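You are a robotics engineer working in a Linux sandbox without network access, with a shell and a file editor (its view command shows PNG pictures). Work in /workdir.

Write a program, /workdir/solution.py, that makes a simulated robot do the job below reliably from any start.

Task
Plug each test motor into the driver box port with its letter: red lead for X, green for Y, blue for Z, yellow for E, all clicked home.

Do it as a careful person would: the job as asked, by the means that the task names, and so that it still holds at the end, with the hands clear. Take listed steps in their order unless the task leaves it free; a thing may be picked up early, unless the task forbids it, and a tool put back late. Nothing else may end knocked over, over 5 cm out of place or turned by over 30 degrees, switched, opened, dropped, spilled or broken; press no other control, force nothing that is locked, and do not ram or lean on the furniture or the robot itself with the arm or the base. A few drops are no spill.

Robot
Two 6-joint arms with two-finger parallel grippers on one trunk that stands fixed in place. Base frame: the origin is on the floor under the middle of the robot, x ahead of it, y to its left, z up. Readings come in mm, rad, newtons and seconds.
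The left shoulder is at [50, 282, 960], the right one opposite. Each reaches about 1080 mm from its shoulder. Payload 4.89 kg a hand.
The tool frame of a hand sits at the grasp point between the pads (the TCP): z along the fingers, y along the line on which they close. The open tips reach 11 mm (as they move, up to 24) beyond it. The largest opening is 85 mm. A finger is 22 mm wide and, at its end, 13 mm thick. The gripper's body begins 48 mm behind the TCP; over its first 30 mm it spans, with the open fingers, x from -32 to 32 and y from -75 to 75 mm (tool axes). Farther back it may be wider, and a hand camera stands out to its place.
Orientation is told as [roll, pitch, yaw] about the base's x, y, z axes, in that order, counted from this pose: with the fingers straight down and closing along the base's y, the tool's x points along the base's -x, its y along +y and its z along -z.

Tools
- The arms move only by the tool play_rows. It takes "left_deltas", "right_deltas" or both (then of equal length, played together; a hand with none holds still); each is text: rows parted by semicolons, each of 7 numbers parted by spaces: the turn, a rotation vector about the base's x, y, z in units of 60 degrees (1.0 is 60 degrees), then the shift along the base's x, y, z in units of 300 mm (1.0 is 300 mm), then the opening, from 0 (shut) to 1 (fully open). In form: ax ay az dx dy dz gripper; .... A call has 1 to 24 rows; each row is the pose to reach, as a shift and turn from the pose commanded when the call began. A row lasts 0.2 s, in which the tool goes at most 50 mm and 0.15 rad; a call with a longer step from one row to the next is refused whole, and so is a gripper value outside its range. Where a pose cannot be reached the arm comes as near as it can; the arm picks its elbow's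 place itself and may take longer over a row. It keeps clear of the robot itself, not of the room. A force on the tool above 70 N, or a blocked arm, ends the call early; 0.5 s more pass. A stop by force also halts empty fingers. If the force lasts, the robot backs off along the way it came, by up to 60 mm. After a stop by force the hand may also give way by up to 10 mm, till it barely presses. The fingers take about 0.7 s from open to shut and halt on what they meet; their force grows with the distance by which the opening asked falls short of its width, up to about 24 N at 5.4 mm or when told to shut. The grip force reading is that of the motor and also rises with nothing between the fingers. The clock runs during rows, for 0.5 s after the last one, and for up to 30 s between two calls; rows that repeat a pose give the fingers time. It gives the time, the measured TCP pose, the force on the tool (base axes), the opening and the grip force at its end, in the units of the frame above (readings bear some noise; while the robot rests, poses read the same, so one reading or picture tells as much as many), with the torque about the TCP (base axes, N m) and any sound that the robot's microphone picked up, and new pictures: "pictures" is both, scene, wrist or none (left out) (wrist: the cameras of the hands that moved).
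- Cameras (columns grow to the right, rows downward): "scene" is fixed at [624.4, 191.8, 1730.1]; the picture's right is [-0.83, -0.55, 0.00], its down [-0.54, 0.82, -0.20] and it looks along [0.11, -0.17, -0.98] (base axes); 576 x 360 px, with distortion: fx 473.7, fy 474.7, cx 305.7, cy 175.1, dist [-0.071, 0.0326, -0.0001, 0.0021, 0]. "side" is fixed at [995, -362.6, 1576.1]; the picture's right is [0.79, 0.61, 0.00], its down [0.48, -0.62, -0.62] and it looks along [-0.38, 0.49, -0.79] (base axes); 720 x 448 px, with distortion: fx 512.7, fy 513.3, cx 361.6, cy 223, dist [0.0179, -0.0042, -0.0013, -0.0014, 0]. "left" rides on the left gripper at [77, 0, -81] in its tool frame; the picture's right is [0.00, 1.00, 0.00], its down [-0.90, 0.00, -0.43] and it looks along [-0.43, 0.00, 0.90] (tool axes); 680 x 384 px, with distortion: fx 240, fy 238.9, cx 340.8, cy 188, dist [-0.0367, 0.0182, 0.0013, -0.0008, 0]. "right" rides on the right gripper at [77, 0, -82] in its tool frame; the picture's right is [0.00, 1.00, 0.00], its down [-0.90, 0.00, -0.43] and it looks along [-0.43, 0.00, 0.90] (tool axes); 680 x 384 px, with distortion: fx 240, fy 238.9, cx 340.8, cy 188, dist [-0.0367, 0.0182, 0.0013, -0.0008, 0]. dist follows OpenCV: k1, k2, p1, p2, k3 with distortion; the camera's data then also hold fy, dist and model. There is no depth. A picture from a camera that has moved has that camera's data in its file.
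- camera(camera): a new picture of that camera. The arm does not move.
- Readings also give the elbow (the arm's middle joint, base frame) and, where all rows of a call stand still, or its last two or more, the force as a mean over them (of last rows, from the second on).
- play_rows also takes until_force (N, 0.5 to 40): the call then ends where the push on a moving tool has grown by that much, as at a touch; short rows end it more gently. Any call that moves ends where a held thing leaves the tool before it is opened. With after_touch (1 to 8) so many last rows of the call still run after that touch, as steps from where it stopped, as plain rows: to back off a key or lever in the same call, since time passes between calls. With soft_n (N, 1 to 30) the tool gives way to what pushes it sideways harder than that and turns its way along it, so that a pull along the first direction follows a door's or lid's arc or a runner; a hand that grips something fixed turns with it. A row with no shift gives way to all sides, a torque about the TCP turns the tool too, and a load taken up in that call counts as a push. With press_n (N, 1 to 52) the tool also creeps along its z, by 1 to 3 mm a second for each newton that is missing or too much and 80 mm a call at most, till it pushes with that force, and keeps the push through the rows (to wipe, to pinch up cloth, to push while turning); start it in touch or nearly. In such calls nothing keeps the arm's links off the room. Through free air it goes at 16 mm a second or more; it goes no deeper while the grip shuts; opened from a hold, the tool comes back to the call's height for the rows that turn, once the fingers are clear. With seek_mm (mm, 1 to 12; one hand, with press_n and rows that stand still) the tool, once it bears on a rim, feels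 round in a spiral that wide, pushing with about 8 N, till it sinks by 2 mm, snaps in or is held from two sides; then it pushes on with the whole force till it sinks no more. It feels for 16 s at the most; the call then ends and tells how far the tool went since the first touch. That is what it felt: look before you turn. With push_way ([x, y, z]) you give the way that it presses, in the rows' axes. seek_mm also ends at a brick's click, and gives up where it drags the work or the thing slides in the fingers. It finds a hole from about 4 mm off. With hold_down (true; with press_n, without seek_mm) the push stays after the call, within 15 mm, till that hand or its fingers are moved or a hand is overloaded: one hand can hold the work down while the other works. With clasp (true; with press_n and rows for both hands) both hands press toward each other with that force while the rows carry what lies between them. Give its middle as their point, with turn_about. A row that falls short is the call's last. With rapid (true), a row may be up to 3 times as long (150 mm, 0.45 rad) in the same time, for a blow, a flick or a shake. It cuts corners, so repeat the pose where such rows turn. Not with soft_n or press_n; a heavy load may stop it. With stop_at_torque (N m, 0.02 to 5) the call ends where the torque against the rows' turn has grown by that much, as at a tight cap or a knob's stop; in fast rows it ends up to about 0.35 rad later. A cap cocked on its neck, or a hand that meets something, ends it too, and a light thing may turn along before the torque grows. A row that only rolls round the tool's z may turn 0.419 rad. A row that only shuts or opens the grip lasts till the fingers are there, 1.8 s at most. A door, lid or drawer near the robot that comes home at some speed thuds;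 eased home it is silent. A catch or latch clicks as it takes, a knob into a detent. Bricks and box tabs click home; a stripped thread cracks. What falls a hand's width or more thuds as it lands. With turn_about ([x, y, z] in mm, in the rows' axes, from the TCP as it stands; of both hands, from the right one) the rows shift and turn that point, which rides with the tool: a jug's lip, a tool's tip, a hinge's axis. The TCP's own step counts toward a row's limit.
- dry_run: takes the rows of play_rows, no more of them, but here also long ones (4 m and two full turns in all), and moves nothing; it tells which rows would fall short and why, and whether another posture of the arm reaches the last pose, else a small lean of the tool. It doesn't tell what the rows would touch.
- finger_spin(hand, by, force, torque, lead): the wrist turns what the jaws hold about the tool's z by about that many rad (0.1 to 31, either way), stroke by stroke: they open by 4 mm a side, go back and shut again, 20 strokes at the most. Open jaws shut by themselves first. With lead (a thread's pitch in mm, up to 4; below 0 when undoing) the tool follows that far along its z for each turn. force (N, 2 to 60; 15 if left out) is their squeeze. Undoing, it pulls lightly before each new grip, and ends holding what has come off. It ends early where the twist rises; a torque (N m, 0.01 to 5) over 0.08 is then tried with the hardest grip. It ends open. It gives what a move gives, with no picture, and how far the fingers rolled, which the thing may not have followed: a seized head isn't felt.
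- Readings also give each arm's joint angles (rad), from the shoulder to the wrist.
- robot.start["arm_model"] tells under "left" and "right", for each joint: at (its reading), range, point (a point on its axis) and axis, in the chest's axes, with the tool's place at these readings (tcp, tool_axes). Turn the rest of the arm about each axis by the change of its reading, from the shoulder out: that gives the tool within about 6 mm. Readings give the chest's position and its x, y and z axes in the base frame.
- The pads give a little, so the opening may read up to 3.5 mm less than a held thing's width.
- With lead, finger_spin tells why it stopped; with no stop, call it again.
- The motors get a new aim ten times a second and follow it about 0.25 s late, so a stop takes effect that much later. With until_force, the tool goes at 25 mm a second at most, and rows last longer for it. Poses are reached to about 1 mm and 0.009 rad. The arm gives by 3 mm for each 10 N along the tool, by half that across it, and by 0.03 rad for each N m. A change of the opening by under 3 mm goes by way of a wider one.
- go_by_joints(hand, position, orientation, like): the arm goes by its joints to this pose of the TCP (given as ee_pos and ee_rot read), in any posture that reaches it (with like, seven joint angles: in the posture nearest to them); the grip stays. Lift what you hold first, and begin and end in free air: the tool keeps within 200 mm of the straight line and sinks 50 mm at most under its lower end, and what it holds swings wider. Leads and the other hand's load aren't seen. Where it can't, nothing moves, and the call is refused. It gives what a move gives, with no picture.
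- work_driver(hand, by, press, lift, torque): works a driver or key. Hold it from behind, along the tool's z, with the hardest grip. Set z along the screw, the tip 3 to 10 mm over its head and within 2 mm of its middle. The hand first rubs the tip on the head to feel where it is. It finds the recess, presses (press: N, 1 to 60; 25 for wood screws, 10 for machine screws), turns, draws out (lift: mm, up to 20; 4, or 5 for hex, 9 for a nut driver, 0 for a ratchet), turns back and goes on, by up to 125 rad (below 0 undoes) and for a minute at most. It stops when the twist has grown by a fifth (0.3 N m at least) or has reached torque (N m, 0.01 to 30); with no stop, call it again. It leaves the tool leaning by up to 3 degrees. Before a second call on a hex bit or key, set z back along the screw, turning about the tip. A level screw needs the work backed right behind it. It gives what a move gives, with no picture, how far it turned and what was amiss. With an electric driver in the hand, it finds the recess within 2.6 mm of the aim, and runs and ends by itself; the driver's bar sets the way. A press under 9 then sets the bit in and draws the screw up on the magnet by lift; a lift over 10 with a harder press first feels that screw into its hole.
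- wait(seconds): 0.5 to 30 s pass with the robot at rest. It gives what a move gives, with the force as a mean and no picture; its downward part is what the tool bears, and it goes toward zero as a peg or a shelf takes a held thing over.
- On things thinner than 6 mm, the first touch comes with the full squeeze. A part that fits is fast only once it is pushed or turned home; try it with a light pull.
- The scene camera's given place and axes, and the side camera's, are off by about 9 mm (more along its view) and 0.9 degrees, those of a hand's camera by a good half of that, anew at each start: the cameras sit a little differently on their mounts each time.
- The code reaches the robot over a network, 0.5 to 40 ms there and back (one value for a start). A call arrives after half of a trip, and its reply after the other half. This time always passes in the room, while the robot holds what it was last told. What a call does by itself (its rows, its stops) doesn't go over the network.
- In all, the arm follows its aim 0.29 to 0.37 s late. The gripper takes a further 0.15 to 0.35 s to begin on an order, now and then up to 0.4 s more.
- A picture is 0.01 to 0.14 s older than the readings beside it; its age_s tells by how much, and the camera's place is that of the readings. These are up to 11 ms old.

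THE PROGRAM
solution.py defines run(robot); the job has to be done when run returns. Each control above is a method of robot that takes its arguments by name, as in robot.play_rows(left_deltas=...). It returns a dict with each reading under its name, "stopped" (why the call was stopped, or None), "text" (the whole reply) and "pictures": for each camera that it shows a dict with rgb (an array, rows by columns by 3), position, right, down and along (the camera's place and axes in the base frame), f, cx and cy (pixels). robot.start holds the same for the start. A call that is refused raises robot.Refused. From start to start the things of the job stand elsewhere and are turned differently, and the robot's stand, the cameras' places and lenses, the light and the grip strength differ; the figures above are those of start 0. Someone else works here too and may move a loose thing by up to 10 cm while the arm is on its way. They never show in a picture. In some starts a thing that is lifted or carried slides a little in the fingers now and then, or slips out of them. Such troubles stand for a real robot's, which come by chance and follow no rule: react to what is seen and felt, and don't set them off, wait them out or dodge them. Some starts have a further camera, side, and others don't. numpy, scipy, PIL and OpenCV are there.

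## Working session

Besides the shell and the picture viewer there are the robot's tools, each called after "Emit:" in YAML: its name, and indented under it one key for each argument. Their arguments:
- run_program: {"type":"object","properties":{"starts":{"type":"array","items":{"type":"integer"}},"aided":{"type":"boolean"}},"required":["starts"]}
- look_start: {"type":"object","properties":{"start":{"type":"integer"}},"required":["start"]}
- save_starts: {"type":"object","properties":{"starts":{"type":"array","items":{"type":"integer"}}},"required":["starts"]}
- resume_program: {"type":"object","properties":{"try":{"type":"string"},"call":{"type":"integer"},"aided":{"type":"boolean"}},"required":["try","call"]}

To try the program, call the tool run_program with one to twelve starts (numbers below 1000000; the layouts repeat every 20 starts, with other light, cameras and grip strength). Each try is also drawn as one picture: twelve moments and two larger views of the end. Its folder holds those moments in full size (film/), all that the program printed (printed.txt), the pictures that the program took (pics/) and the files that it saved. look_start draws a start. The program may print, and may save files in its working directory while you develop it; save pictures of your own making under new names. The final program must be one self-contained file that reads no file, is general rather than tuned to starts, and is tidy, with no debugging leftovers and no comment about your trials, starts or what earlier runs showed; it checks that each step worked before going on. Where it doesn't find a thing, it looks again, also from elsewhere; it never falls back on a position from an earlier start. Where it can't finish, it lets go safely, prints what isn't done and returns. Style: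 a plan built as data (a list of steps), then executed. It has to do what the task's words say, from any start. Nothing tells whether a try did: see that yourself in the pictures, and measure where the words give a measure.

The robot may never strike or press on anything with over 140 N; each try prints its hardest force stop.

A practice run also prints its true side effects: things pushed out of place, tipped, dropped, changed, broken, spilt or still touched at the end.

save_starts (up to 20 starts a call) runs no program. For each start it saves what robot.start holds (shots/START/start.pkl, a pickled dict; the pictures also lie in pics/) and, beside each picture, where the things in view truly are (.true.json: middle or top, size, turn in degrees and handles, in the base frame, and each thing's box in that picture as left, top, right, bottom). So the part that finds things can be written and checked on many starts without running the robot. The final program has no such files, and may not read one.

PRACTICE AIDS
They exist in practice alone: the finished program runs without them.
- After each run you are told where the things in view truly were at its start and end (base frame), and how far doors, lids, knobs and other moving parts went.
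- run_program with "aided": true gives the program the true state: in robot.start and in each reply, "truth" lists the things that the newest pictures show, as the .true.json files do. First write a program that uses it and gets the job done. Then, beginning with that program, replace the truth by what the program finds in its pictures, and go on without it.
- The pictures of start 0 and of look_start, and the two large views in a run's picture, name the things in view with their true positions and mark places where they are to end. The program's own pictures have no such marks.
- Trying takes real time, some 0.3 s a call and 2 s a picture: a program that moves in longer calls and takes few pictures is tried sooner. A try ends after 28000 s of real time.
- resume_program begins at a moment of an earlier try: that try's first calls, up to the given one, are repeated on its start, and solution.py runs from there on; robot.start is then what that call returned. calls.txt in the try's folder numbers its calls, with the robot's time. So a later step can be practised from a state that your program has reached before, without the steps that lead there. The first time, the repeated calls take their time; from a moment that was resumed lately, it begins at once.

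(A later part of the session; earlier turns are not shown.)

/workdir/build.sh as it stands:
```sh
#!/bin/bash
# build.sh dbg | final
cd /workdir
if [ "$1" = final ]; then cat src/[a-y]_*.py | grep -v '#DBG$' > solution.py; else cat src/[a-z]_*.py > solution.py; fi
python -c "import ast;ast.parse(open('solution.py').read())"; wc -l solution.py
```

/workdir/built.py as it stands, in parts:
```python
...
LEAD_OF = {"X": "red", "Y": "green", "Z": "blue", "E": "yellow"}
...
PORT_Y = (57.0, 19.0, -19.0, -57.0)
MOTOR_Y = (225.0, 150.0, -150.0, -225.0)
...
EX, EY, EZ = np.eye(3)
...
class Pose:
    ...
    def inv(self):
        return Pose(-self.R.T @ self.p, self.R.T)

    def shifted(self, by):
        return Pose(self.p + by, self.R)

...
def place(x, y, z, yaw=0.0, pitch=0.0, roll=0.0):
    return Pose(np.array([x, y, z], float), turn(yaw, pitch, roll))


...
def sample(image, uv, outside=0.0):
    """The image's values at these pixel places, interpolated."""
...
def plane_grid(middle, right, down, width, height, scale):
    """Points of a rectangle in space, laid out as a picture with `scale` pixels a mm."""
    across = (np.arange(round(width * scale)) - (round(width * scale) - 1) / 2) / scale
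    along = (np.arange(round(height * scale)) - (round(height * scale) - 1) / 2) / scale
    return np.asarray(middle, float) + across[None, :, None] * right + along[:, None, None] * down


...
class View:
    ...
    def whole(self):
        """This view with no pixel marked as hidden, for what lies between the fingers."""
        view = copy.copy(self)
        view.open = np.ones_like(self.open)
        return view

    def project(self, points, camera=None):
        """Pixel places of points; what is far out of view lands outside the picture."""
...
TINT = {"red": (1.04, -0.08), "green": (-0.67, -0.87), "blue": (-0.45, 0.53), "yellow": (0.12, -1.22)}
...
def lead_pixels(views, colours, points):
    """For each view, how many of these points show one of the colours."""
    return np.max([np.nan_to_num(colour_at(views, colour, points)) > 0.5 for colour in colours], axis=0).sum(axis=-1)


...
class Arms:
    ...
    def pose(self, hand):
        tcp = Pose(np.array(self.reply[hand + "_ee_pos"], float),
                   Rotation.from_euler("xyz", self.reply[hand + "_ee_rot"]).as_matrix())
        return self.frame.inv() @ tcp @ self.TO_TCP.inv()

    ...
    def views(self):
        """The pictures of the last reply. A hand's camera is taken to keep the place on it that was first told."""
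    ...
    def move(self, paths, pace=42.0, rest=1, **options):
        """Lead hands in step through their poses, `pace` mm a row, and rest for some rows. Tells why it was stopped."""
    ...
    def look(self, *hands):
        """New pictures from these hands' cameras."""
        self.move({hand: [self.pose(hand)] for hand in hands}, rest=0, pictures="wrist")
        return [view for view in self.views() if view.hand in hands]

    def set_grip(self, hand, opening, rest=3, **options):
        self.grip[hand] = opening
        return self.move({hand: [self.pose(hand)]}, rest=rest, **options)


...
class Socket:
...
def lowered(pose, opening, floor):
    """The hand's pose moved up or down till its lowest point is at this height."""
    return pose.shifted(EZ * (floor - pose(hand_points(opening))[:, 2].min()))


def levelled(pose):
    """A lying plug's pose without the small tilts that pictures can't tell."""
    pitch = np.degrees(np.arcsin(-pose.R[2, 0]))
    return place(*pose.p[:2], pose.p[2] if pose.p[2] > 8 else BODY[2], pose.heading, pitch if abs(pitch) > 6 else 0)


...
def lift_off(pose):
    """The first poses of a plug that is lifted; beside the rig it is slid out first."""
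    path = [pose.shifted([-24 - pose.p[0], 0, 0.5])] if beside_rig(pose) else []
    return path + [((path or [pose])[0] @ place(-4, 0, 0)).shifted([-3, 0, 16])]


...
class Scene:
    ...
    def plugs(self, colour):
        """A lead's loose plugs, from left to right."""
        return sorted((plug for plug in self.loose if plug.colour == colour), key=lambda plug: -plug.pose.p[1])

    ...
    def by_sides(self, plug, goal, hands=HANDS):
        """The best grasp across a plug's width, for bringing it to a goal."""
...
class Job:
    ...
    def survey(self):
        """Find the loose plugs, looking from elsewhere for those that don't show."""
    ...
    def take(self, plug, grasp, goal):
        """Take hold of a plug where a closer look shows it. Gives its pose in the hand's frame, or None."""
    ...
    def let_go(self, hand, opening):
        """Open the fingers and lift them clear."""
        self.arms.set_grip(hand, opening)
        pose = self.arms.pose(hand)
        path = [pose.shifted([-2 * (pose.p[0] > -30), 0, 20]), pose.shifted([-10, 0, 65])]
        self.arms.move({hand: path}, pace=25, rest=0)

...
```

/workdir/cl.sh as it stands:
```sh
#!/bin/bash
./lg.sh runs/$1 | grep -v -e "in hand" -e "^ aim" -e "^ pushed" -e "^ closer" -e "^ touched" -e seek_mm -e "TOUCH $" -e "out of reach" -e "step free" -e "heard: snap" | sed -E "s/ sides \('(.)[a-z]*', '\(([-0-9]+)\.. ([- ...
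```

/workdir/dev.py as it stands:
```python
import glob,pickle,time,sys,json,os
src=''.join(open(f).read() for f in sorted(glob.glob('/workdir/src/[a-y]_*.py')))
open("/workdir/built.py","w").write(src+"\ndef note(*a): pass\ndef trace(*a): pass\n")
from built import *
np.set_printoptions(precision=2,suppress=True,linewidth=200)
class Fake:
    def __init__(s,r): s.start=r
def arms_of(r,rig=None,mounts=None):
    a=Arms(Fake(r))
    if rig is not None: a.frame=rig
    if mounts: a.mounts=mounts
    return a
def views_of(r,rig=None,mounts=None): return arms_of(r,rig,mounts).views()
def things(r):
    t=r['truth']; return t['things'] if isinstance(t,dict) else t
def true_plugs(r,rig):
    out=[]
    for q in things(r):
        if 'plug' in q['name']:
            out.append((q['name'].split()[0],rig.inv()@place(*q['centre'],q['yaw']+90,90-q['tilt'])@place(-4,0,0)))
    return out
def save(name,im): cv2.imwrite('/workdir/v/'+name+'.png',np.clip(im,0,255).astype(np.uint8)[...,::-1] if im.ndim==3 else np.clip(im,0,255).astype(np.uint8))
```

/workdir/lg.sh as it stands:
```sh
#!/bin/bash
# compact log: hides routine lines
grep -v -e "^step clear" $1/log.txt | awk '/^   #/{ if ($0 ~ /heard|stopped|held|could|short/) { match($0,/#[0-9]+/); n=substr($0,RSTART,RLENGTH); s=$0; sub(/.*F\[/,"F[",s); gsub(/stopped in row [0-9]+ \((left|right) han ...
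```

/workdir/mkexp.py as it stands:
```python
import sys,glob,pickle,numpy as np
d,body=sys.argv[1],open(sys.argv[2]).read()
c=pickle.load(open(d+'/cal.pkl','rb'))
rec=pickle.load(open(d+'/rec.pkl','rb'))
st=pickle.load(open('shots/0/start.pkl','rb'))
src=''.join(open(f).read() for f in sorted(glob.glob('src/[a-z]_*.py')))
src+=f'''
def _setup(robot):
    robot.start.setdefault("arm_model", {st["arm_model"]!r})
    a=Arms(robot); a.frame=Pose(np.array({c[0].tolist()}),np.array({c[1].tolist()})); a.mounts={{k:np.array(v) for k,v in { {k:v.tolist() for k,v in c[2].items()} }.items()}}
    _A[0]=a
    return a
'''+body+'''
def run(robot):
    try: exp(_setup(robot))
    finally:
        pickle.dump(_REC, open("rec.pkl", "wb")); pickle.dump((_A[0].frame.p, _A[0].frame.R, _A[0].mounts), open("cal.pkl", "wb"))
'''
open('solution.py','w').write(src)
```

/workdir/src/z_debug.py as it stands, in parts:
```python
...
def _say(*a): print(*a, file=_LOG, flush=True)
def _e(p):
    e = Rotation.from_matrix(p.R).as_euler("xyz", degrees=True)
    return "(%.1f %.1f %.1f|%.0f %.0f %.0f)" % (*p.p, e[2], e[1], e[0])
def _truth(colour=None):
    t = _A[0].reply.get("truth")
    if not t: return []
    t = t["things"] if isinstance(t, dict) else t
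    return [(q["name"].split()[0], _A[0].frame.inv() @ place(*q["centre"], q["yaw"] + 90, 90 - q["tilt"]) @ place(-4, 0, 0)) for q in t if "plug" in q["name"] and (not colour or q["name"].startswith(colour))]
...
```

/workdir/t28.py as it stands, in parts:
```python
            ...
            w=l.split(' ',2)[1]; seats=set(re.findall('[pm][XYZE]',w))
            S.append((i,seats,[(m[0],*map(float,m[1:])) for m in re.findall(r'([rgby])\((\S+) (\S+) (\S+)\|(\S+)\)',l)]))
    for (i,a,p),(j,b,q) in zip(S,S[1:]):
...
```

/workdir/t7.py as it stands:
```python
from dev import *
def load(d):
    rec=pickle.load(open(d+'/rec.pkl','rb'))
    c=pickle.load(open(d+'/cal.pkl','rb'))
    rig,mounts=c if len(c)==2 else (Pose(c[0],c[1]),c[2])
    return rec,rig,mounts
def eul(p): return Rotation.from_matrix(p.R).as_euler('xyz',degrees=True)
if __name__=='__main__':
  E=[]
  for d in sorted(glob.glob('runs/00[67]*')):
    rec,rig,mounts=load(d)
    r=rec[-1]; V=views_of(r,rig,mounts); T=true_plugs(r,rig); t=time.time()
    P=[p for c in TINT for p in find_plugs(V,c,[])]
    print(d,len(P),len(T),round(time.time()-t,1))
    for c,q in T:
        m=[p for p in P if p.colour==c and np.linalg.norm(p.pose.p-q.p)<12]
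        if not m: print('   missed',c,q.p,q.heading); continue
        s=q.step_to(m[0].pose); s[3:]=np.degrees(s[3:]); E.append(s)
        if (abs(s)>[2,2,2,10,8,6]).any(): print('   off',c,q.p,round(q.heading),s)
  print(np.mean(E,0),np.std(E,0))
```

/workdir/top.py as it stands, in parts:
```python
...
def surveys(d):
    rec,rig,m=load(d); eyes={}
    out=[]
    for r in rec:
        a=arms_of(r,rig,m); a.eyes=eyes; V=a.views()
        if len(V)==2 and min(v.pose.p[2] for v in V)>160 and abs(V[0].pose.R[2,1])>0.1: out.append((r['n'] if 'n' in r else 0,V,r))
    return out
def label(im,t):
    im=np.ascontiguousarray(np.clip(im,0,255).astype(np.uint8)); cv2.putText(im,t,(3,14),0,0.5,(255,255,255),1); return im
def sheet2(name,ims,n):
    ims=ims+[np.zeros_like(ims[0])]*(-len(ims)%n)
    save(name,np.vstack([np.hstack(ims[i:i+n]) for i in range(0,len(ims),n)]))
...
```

View /workdir/v/a.png

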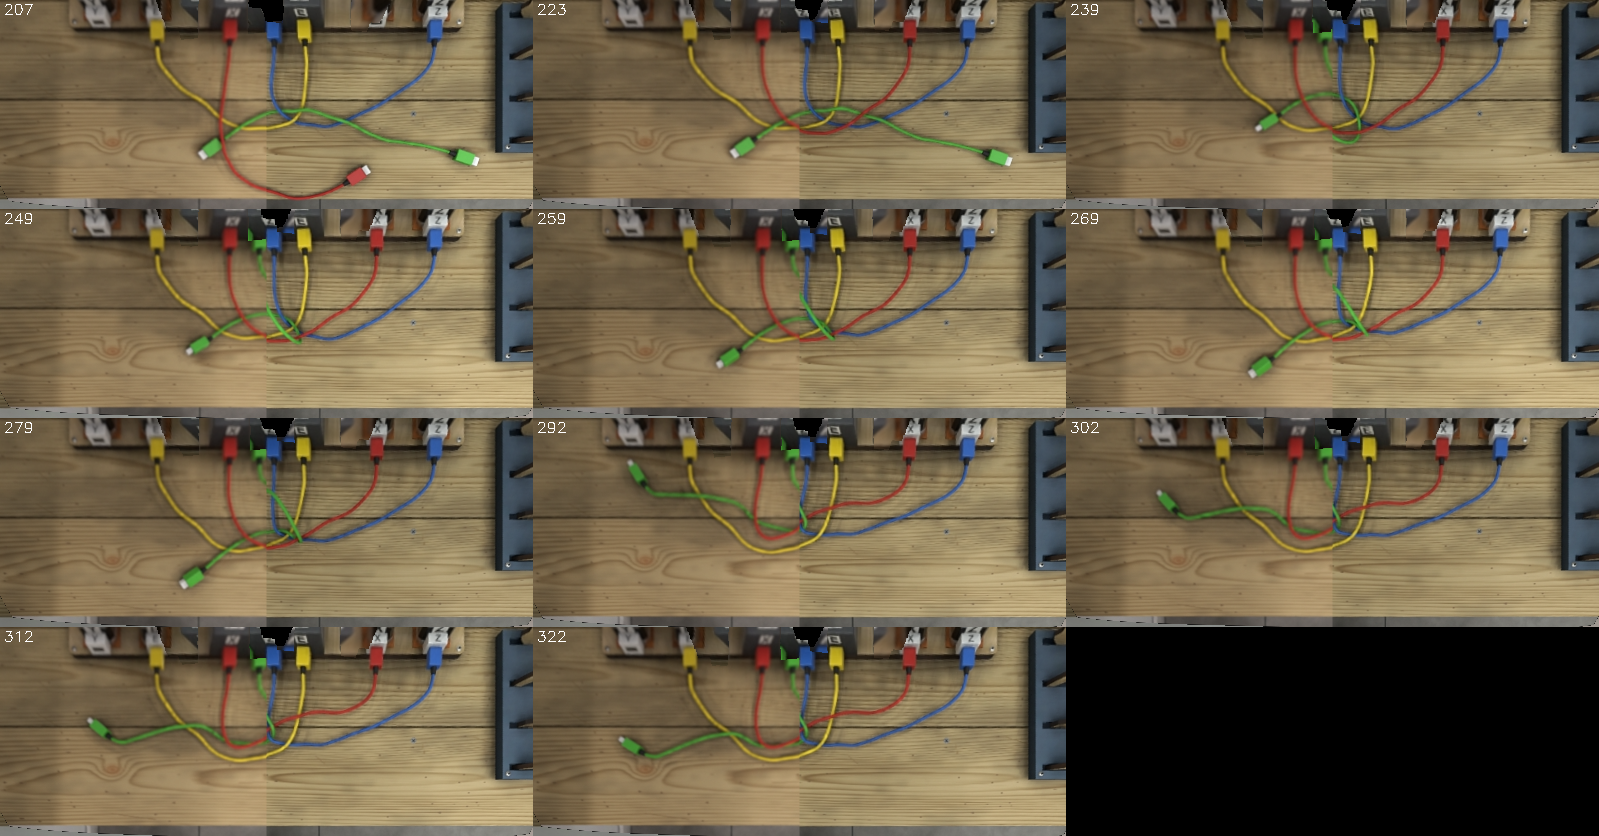

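```bash
cd /workdir && cp -r src src_v4 && cat > e1.py <<'EOF'
def exp(a):
    socks=[Socket(n+' '+l,LEAD_OF[l],y) for n,ys,ls in (('port',PORT_Y,'XYZE'),('motor',MOTOR_Y,'YEXZ')) for y,l in zip(ys,ls)]
    for s in socks: s.clicked = s.name!='motor Z'
    j=Job(a,socks); j.survey()
    todo=[(place(-170,-280,6,-110),0),(place(-170,-280,6,-100),-48),(place(-170,-280,6,-100),48),(place(-120,-240,6,-20),-48),(place(-120,-240,6,-20),48)]
    def tip(plug,grasp,held):
        spot,roll=todo.pop(0); h=grasp.hand; start=levelled(plug.pose)
        end=lowered(spot@place(0,0,0,roll=roll)@held.inv(),20.0,1.0 if roll else 3.0)
        lifted=[p@held.inv() for p in lift_off(start)+[spot.shifted(30*EZ)]]
        a.move({h:lifted+[end.shifted(25*EZ),end.shifted(3*EZ)]},pace=22); a.look(h)
        _say('tip',roll,[ _e(t[1]) for t in _truth('blue')])
        a.set_grip(h,26.0); a.look(h); _say('  open',[ _e(t[1]) for t in _truth('blue')])
        p=a.pose(h); a.move({h:[p@place(0,0,30),(p@place(0,0,30)).shifted(50*EZ)]},pace=20)
    j.tip_over=tip
    while todo:
        plug=j.scene.plugs('blue')[0]; g=j.scene.by_sides(plug,plug.pose)
        held=j.take(plug,g,plug.pose)
        if held: _say('HELD BY SIDES'); j.let_go(g.hand,27.0); j.survey(); break
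        j.survey()
EOF
python mkexp.py runs/018_start137 e1.py
```

```text
(no output)
```

Emit:
resume_program:
  try: "018_start137"
  call: 176
  aided: true

```text
start 137: the program ran to its end; ended at 511 s after 14 calls; force stops 0; side effects: none; picture: runs/019_start137/film.png
truly, at the start (base frame, mm): red motor lead middle [777.0, 213.0, 744.0]; red plug middle [802.0, 401.0, 746.0], turned -4.0 degrees; red plug middle [731.0, 29.0, 746.0], turned 164.0 degrees; green motor lead middle [688.0, 81.0, 742.0]; green plug middle [640.0, 265.0, 746.0], turned 7.0 degrees; green plug middle [745.0, -101.0, 746.0], turned -168.0 degrees; blue motor lead middle [703.0, 218.0, 744.0]; blue plug middle [744.0, 404.0, 746.0], turned -10.0 degrees; blue plug middle [650.0, 36.0, 746.0], turned 161.0 degrees; yellow motor lead middle [766.0, 140.0, 743.0]; yellow plug middle [728.0, 326.0, 750.0], turned 5.0 degrees; yellow plug middle [807.0, -46.0, 746.0], turned -176.0 degrees; flank rib middle [687.0, -253.0, 778.0], turned -90.0 degrees; loin rib middle [687.0, -345.0, 773.0], turned -90.0 degrees; chest rib middle [799.0, -253.0, 781.0], turned -90.0 degrees; dinosaur spine middle [743.0, -375.0, 772.0], turned -90.0 degrees
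truly, at the end (base frame, mm): red motor lead middle [704.0, 94.0, 745.0]; red plug middle [668.0, 274.0, 746.0], turned 2.0 degrees; red plug middle [816.0, -48.0, 758.0], turned -118.0 degrees; green motor lead middle [691.0, 118.0, 744.0]; green plug middle [638.0, 275.0, 746.0], turned 3.0 degrees; green plug middle [822.0, 108.0, 746.0], turned -54.0 degrees; blue motor lead middle [651.0, 233.0, 744.0]; blue plug middle [672.0, 422.0, 746.0], turned -3.0 degrees; blue plug middle [649.0, 43.0, 746.0], turned -170.0 degrees; yellow motor lead middle [762.0, 139.0, 742.0]; yellow plug middle [705.0, 320.0, 746.0], turned 17.0 degrees; yellow plug middle [807.0, -46.0, 746.0], turned -173.0 degrees; flank rib middle [687.0, -253.0, 778.0], turned -90.0 degrees; chest rib middle [799.0, -253.0, 781.0], turned -90.0 degrees; neck frill middle [855.0, -257.0, 780.0], turned -90.0 degrees; loin rib middle [687.0, -345.0, 773.0], turned -90.0 degrees
```

```bash
cd /workdir && cut -c1-220 runs/019_start137/log.txt | head -40; cat runs/019_start137/printed.txt; wc -l runs/019_start137/calls.txt; head -12 runs/019_start137/calls.txt; head -12 runs/018_start137/calls.txt; sed -n 170,180p runs/019_start137/calls.txt
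```

```text
   #1 475.6 l(-105.2 101.2 198.8|0 0 -10) off [-0.2  1.2 -1.2] F[-0.1 -0.4 -0.3] o22.9 r(-105.1 -98.0 198.2|0 -0 10) off [-0.1  2.  -1.8] F[-0.1  0.8  0. ] o22.7 {'pictures': 'wrist'}  
   #2 480.9 l(-62.2 130.6 228.9|10 -5 -14) off [-2.2  0.6 -1.1] F[0.2 0.1 0.3] o22.9 r(-59.8 -131.0 229.5|-10 -5 14) off [ 0.2 -1.  -0.5] F[0.2 0.  0.3] o22.7 {'pictures': 'wrist'}  
   #3 484.0 l(-149.4 112.2 169.9|-10 -10 -12) off [ 0.6  2.2 -0.1] F[-0.8 -0.3 -0.5] o22.9 r(-149.5 -109.6 171.6|10 -10 12) off [0.5 0.4 1.6] F[-0.2  0.2 -0.4] o22.7 {'pictures': 'wrist'}  
survey  r(-170 150 6|94) r(-26 -166 18|-29) g(-19 -15 6|38) g(-201 151 6|95) b(-166 299 7|83) b(-190 -72 7|-80) y(-132 196 6|105) g<b r<g [b]
  MISMATCH yellow (-31.2 -161.7 5.4|-83 0 0)
   #4 489.6 l(-164.0 296.2 50.0|83 -20 0) off [ 2.1 -0.8 -3.3] F[ 0.9  0.5 -1.1] o26.4 r(-190.3 -294.6 228.7|0 0 0) off [-0.3  0.4 -1.3] F[-0.8  0.4  0. ] o22.7   
   #5 490.4 l(-164.0 296.2 50.1|83 -20 0) off [ 0.  -0.   0.1] F[ 0.3 -0.1  0.1] o26.4 {'pictures': 'wrist'}  
 closer blue (-165.9 298.5 6.6|83 -1 -5) -> (-165.2 297.1 5.9|87 0 -0) true (-165.1 298.2 5.4|87 0 0) 0.98 1.00
 sides ('left', '(-165.3 295.6 5.3|87 -20 -0)', 27.0, 0.04, None)
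   #6 491.8 l(-165.0 294.0 29.9|87 -20 0) off [ 0.2 -1.6  2.6] F[-0.6 -0.2  1.3] o26.4   
   #7 492.9 l(-165.0 295.6 27.1|87 -20 -0) off [ 0.3  0.  -0.2] F[-0.8 -1.3 -0.3] o26.4   
   #8 495.5 l(-166.0 297.8 5.8|87 -20 -0) off [-0.7  2.2  0.5] F[ 0.1 -0.4  0.3] o26.4 {'until_force': 4.0}  
   #9 496.8 l(-166.0 297.8 5.7|87 -20 0) off [-0.  -0.  -0.1] F[-0.   0.1  0.2] o16.0   
HELD BY SIDES
   #10 498.7 l(-166.0 297.8 5.8|87 -20 -0) off [0.  0.  0.1] F[ 0.1 -0.1  0.1] o26.5   
   #11 500.0 l(-175.1 298.6 71.6|87 -20 0) off [0.9 0.8 0.8] F[0.4 0.2 0.6] o26.5   
   #12 503.6 l(-103.6 98.7 200.5|0 -0 -10) off [ 1.4 -1.3  0.5] F[-0.2 -0.1 -0.2] o26.5 r(-105.6 -99.4 201.0|-0 0 10) off [-0.6  0.6  1. ] F[0.3 0.2 0. ] o22.7 {'pictures': 'wrist'}  
   #13 508.6 l(-59.9 130.6 228.0|10 -5 -14) off [ 0.1  0.6 -2. ] F[0.5 0.  0.5] o26.5 r(-59.6 -129.7 229.6|-10 -5 14) off [ 0.4  0.3 -0.4] F[ 0.8 -0.   0.2] o22.7 {'pictures': 'wrist'}  
   #14 511.4 l(-151.0 110.9 167.4|-10 -10 -12) off [-1.   0.9 -2.6] F[-0.   0.2 -0.5] o26.5 r(-150.1 -112.7 168.8|10 -10 12) off [-0.1 -2.7 -1.2] F[-0.4 -0.1 -0.3] o22.7 {'pictures': 'wrist'}  
survey  r(-170 150 6|94) r(-26 -166 18|-30) g(-19 -15 5|38) g(-200 151 6|97) b(-166 299 6|84) b(-191 -73 7|-79) y(-132 196 6|105) g<b r<g [b]
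  MISMATCH yellow (-31.2 -161.7 5.4|-83 0 0)
190 runs/019_start137/calls.txt
1 5.0 s play_rows
2 11.4 s play_rows
3 13.8 s play_rows
4 16.9 s play_rows
5 19.0 s play_rows
6 26.2 s play_rows
7 33.6 s play_rows
8 34.5 s play_rows
9 35.9 s play_rows
10 36.9 s play_rows
11 39.6 s play_rows
12 41.1 s play_rows
1 5.0 s play_rows
2 11.5 s play_rows
3 13.8 s play_rows
4 16.9 s play_rows
5 19.1 s play_rows
6 26.3 s play_rows
7 33.6 s play_rows
8 34.5 s play_rows
9 35.9 s play_rows
10 37.0 s play_rows
11 39.6 s play_rows
12 40.9 s play_rows
170 448.3 s play_rows
171 449.7 s play_rows
172 467.0 s play_rows
173 468.5 s play_rows
174 470.6 s play_rows
175 471.9 s play_rows
176 474.1 s play_rows
177 475.6 s play_rows
178 480.9 s play_rows
179 484.0 s play_rows
180 489.6 s play_rows
```

```bash
cd /workdir && ./cl.sh 018_start129 | head -40 | cut -c1-250; python top.py runs/018_start129 0 160
```

```text
>  r(-25 -58|-82) r(-55 314|99) g(-68 228|75) g(-169 -130|-106) b(-76 -289|-84) b(-142 76|103) y(-51 -225|-88) y(-58 147|92) g<b []
step park blue None
 Sl(-142 74) 0.06 to [-195.   101.1    6. ] >  r(-25 -58|-82) r(-55 315|98) g(-68 228|76) g(-169 -130|-107) b(-87 -255|-73) b(-195 100|108) y(-51 -225|-88) y(-58 147|92) g<b []
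 Sr(-87 -253) 0.86 to [-195.  -277.8    6. ]    #24 F[0.5 0.3 0.4] o0.1  the held thing left the tool; the commanded pose is now the measured one 
>  r(-25 -58|-82) r(-55 314|98) g(-68 228|75) g(-169 -130|-103) b(-185 -274|-89) b(-195 96|98) y(-51 -225|-89) y(-58 147|92) [b]
step park green None
 Sl(-68 225) 1.14 to [-186.  248.    6.]    #33 F[-0.7  0.5  0.7] o0.0  the held thing left the tool; the commanded pose is now the measured one ['heard: thud']
>  r(-25 -58|-82) r(-55 315|98) g(-89 235|81) g(-168 -130|-103) b(-185 -274|-95) b(-195 96|98) y(-50 -225|-89) y(-58 147|92) [b]
 Sl(-89 231) 0.08 to [-186.   247.5    6. ] >  r(-25 -58|-82) r(-55 314|98) g(-187 247|94) g(-170 -126|-90) b(-185 -274|-95) b(-195 96|98) y(-50 -225|-89) y(-58 147|91) [bg]
step park yellow None
 Sr(-50 -222) 0.56 to [-205.  -201.2    6. ] >  r(-25 -57|-83) r(-55 315|99) g(-170 -126|-92) g(-187 248|95) b(-185 -274|-96) b(-195 96|98) y(-63 139|64) y(-208 -203|-116) b<g b<y g<y [bg]
 Sl(-63 136) 1.13 to [-167.   172.6    6. ] >  r(-25 -58|-82) r(-55 314|98) g(-170 -126|-89) g(-187 247|94) b(-185 -274|-95) b(-195 96|97) y(-165 174|86) y(-210 -197|-102) b<y g<y [bgy]
 El(-24 -58) 1.12 to [-80.1 -57.7   6. ]    #76 F[-0.1  0.9  0. ] o0.0  the held thing left the tool; the commanded pose is now the measured one 
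>  r(-55 317|94) r(-75 -56|-89) g(-187 247|94) g(-170 -126|-90) b(-185 -274|-95) b(-195 96|97) y(-166 174|85) y(-210 -197|-103) b<y g<y [bgy]
step plug red port X
 Sl(-55 313) 0.19 > pX r(-75 -106|-12) g(-170 -125|-90) g(-187 247|94) b(-185 -274|-96) b(-195 96|98) y(-166 174|82) y(-210 -196|-102) b<g b<y g<r g<y y<r [bgy]
step plug red motor X
 Sr(-75 -106) 0.06 > pXmX g(-187 247|94) g(-170 -126|-90) b(-185 -274|-95) b(-195 96|97) y(-165 174|82) y(-209 -196|-99) b<g b<y g<y [bgy]
step plug yellow port E
 Sr(-209 -194) 0.04 > pXpEmX g(-187 247|87) g(-170 -126|-90) b(-185 -274|-96) b(-195 96|98) y(-162 175|70) b<g g<y [bg]
step plug yellow motor E
 Sl(-162 172) 1.04 > pXpEmEmX g(-187 247|88) g(-170 -125|-90) b(-185 -274|-96) b(-195 96|97) [bg]
step plug green port Y
 Sr(-171 -124) 2.06 > pXpYpEmEmX g(-188 268|71) b(-212 27|-171) b(-67 -86|-140) b<g g<b []
step save blue None
 Sl(-210 27) 1.02 to [-167.   324.6    6. ] > pYpEmEmX r(6 66|-175) g(-185 262|70) b(-200 90|168) b(-63 -82|-131) g<b r<b r<g []
  MISMATCH red (-12.0 57.1 27.1|-0 4 0)
  MISMATCH green (-188.0 267.4 5.9|74 0 0)
  MISMATCH blue (-66.5 -86.4 11.7|-136 27 0)
step save blue None
 El(-199 89) 0.91 > pYpEmEmX r(-20 49|82) g(-187 264|72) b(-200 90|169) b(-63 -83|-132) g<b r<b r<g []
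  MISMATCH red (-12.0 57.1 27.1|-0 4 0)
  MISMATCH green (-188.0 267.4 5.9|74 0 0)
  MISMATCH blue (-66.5 -86.4 11.7|-136 27 0)
step save blue None
 El(-200 90) 0.91 > pYpEmEmX r(9 88|140) g(-187 265|73) b(-200 90|169) b(-63 -82|-133) b<r g<b r<g []
  MISMATCH red (-12.0 57.1 27.1|-0 4 0)
  MISMATCH blue (-66.5 -86.4 11.7|-136 27 0)
step plug red port X
 cable None
```

View /workdir/v/a.png

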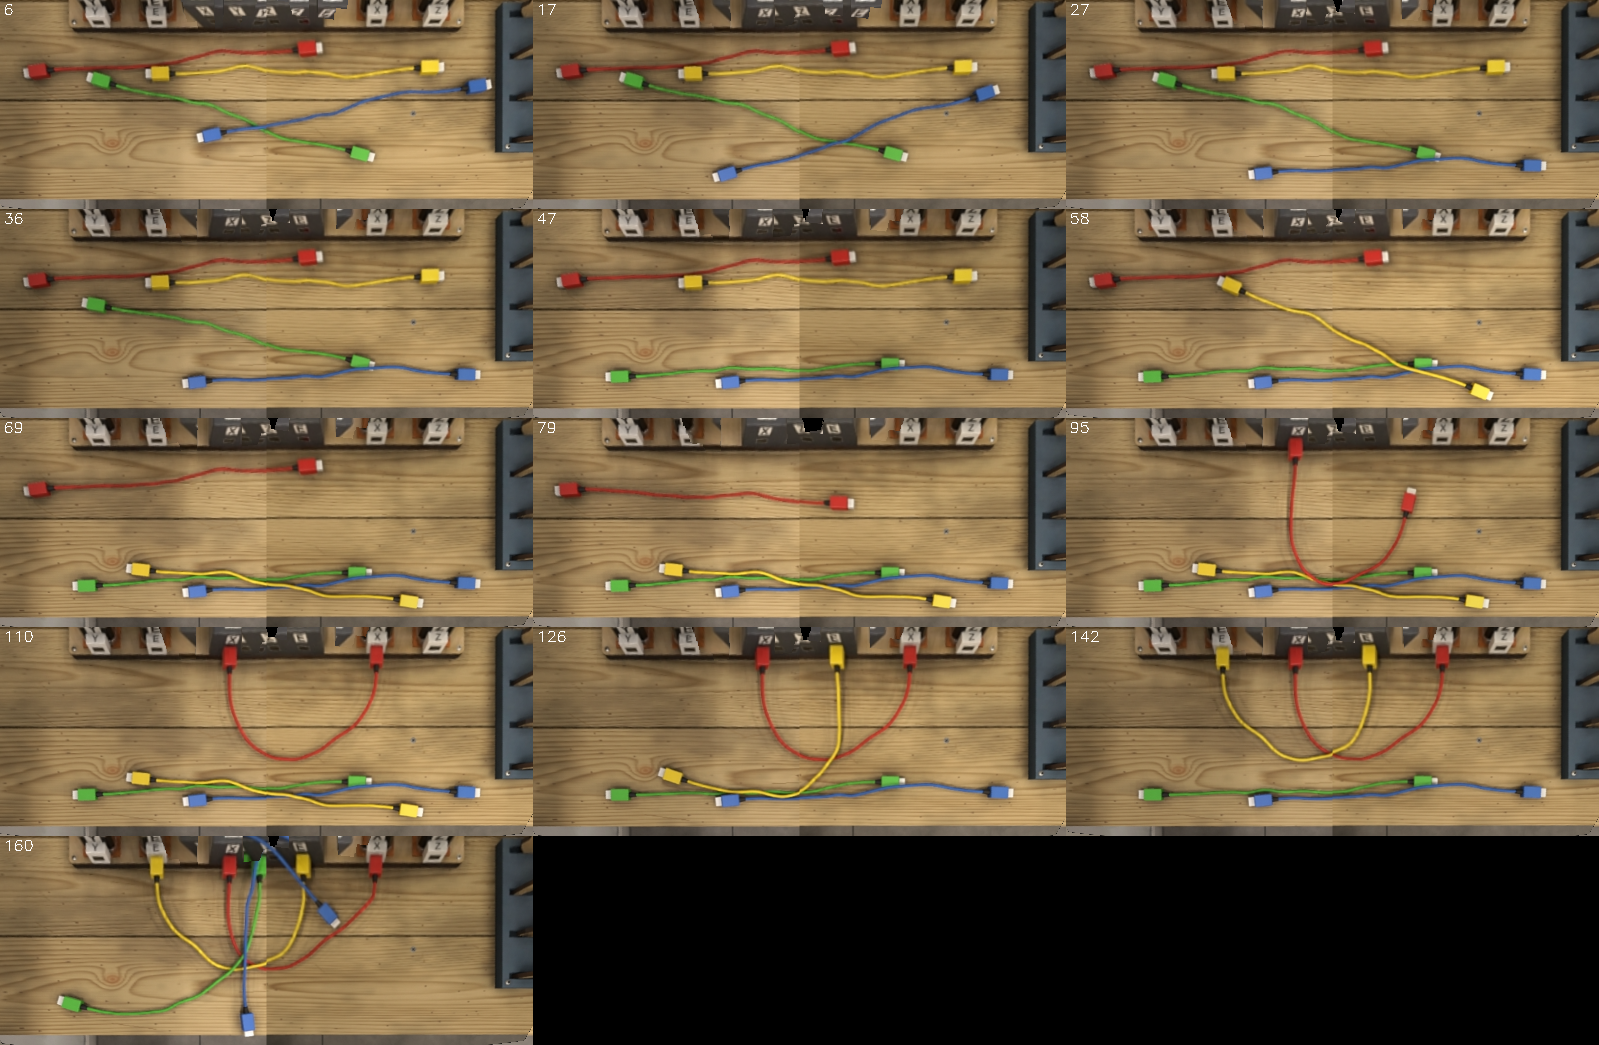

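```bash
cd /workdir && ./build.sh dbg && cat t7.py | head -30 && cat > t29.py <<'EOF'
from top import *
import re,glob
NAME={c[0]:c for c in TINT}
crops=[]
for d in sorted(glob.glob('runs/018_*')+glob.glob('runs/015_*')):
    L=open(d+'/log.txt').read().split('\n'); at={}
    n=0
    for l in L:
        m=re.match(r'   #(\d+)',l)
        if m: n=int(m[1])
        if l.startswith('survey'): at[n]=[(NAME[m[0]],place(*map(float,m[1:]))) for m in re.findall(r'([rgby])\((\S+) (\S+) (\S+)\|(\S+)\)',l)]
    seen=set()
    for n,V,r in surveys(d):
        for c,p in at.get(n,[]):
            p=levelled(p)
            for o in TINT:
                if o==c: continue
                cnt=[]
                for outer in (4.5,6,7.5):
                    s=np.mgrid[-11:10:2.0,-outer:outer+.1:1.5,8:9].reshape(3,-1).T; pts=p(s)
                    seeing=[v for v in V if sample(v.open,v.project(pts)).mean()>0.6]
                    cnt.append(lead_pixels(seeing,[o],pts) if seeing else np.array([0]))
                key=(c,o,round(p.p[0]/8),round(p.p[1]/8))
                if cnt[2].min()>=3 and key not in seen and len(seen)<8:
                    seen.add(key)
                    v=min(V,key=lambda v:np.linalg.norm(v.camera.p-p.p))
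                    im=sample(v.rgb,v.project(plane_grid(p([0,0,6]),p.R[:,0],-p.R[:,1],70,44,2.5)))
                    im=label(im,'%s %d %s<%s'%(d[-3:],n,c[0],o[0])); cv2.putText(im,' '.join(str(k.min()) for k in cnt),(3,104),0,0.5,(255,255,255),1)
                    crops.append(im)
print(len(crops)); sheet2('a',crops[:72],9)
EOF
timeout 550 python t29.py
```

```text
1638 solution.py
from dev import *
def load(d):
    rec=pickle.load(open(d+'/rec.pkl','rb'))
    c=pickle.load(open(d+'/cal.pkl','rb'))
    rig,mounts=c if len(c)==2 else (Pose(c[0],c[1]),c[2])
    return rec,rig,mounts
def eul(p): return Rotation.from_matrix(p.R).as_euler('xyz',degrees=True)
if __name__=='__main__':
  E=[]
  for d in sorted(glob.glob('runs/00[67]*')):
    rec,rig,mounts=load(d)
    r=rec[-1]; V=views_of(r,rig,mounts); T=true_plugs(r,rig); t=time.time()
    P=[p for c in TINT for p in find_plugs(V,c,[])]
    print(d,len(P),len(T),round(time.time()-t,1))
    for c,q in T:
        m=[p for p in P if p.colour==c and np.linalg.norm(p.pose.p-q.p)<12]
        if not m: print('   missed',c,q.p,q.heading); continue
        s=q.step_to(m[0].pose); s[3:]=np.degrees(s[3:]); E.append(s)
        if (abs(s)>[2,2,2,10,8,6]).any(): print('   off',c,q.p,round(q.heading),s)
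  print(np.mean(E,0),np.std(E,0))
35
```

View /workdir/v/a.png

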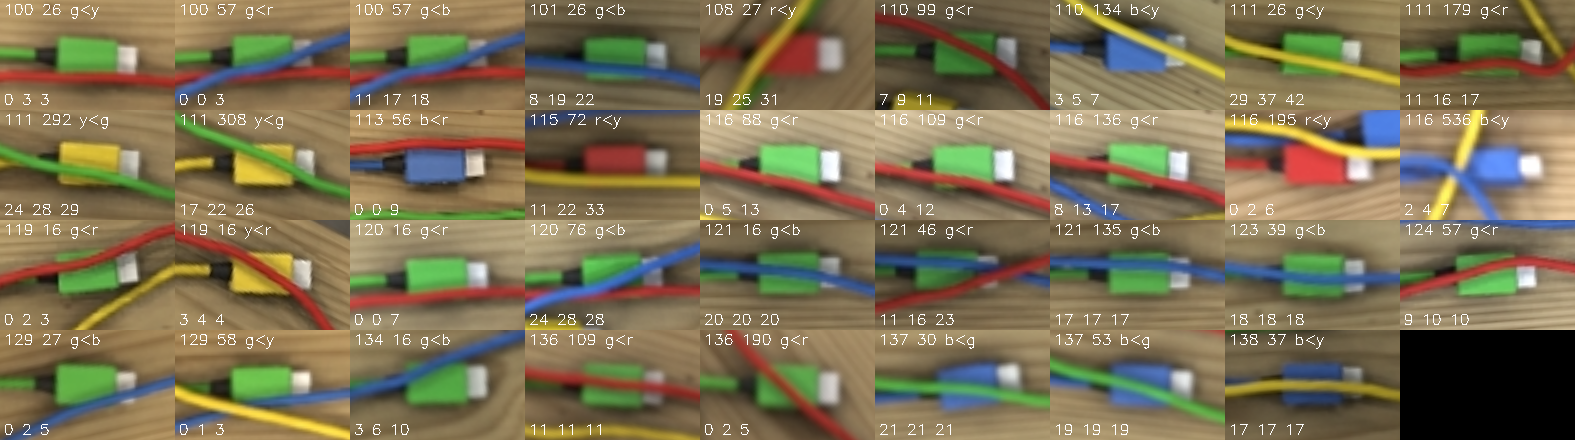

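```bash
cd /workdir && cat > t30.py <<'EOF'
from top import *
import re,glob
crops=[];N=0
for d in sorted(glob.glob('runs/018_*')+glob.glob('runs/015_*')):
    L=open(d+'/log.txt').read().split('\n'); at={}
    n=0
    for l in L:
        m=re.match(r'   #(\d+)',l)
        if m: n=int(m[1])
        m=re.match(r' in hand (\w+) \(.*?\) -> \((\S+) (\S+) (\S+)\|(\S+) (\S+) (\S+)\)',l)
        if m: at[n]=(m[1],place(*map(float,m.groups()[1:])))
    rec,rig,mo=load(d); eyes={}
    for r in rec:
        if r['n'] not in at: continue
        a=arms_of(r,rig,mo); a.eyes=eyes; v=a.views()[0].whole(); c,p=at[r['n']]; N+=1
        pts=p(np.mgrid[-12:13:2.0,-7:7.1:1.0,8:9].reshape(3,-1).T)
        k=lead_pixels([v],[o for o in TINT if o!=c],pts)[0]
        if k>=1:
            u=np.round(v.project(p.p)).astype(int); im=cv2.resize(v.rgb[u[1]-50:u[1]+50,u[0]-60:u[0]+60],None,fx=1.6,fy=1.6)
            im=label(im,'%s %d %s z%.0f'%(d[-3:],r['n'],c[0],p.p[2])); cv2.putText(im,str(k),(3,150),0,0.6,(255,255,255),1); crops.append(im)
print(N,len(crops)); sheet2('a',crops[:48],8)
EOF
timeout 550 python t30.py
```

```text
382 10
```

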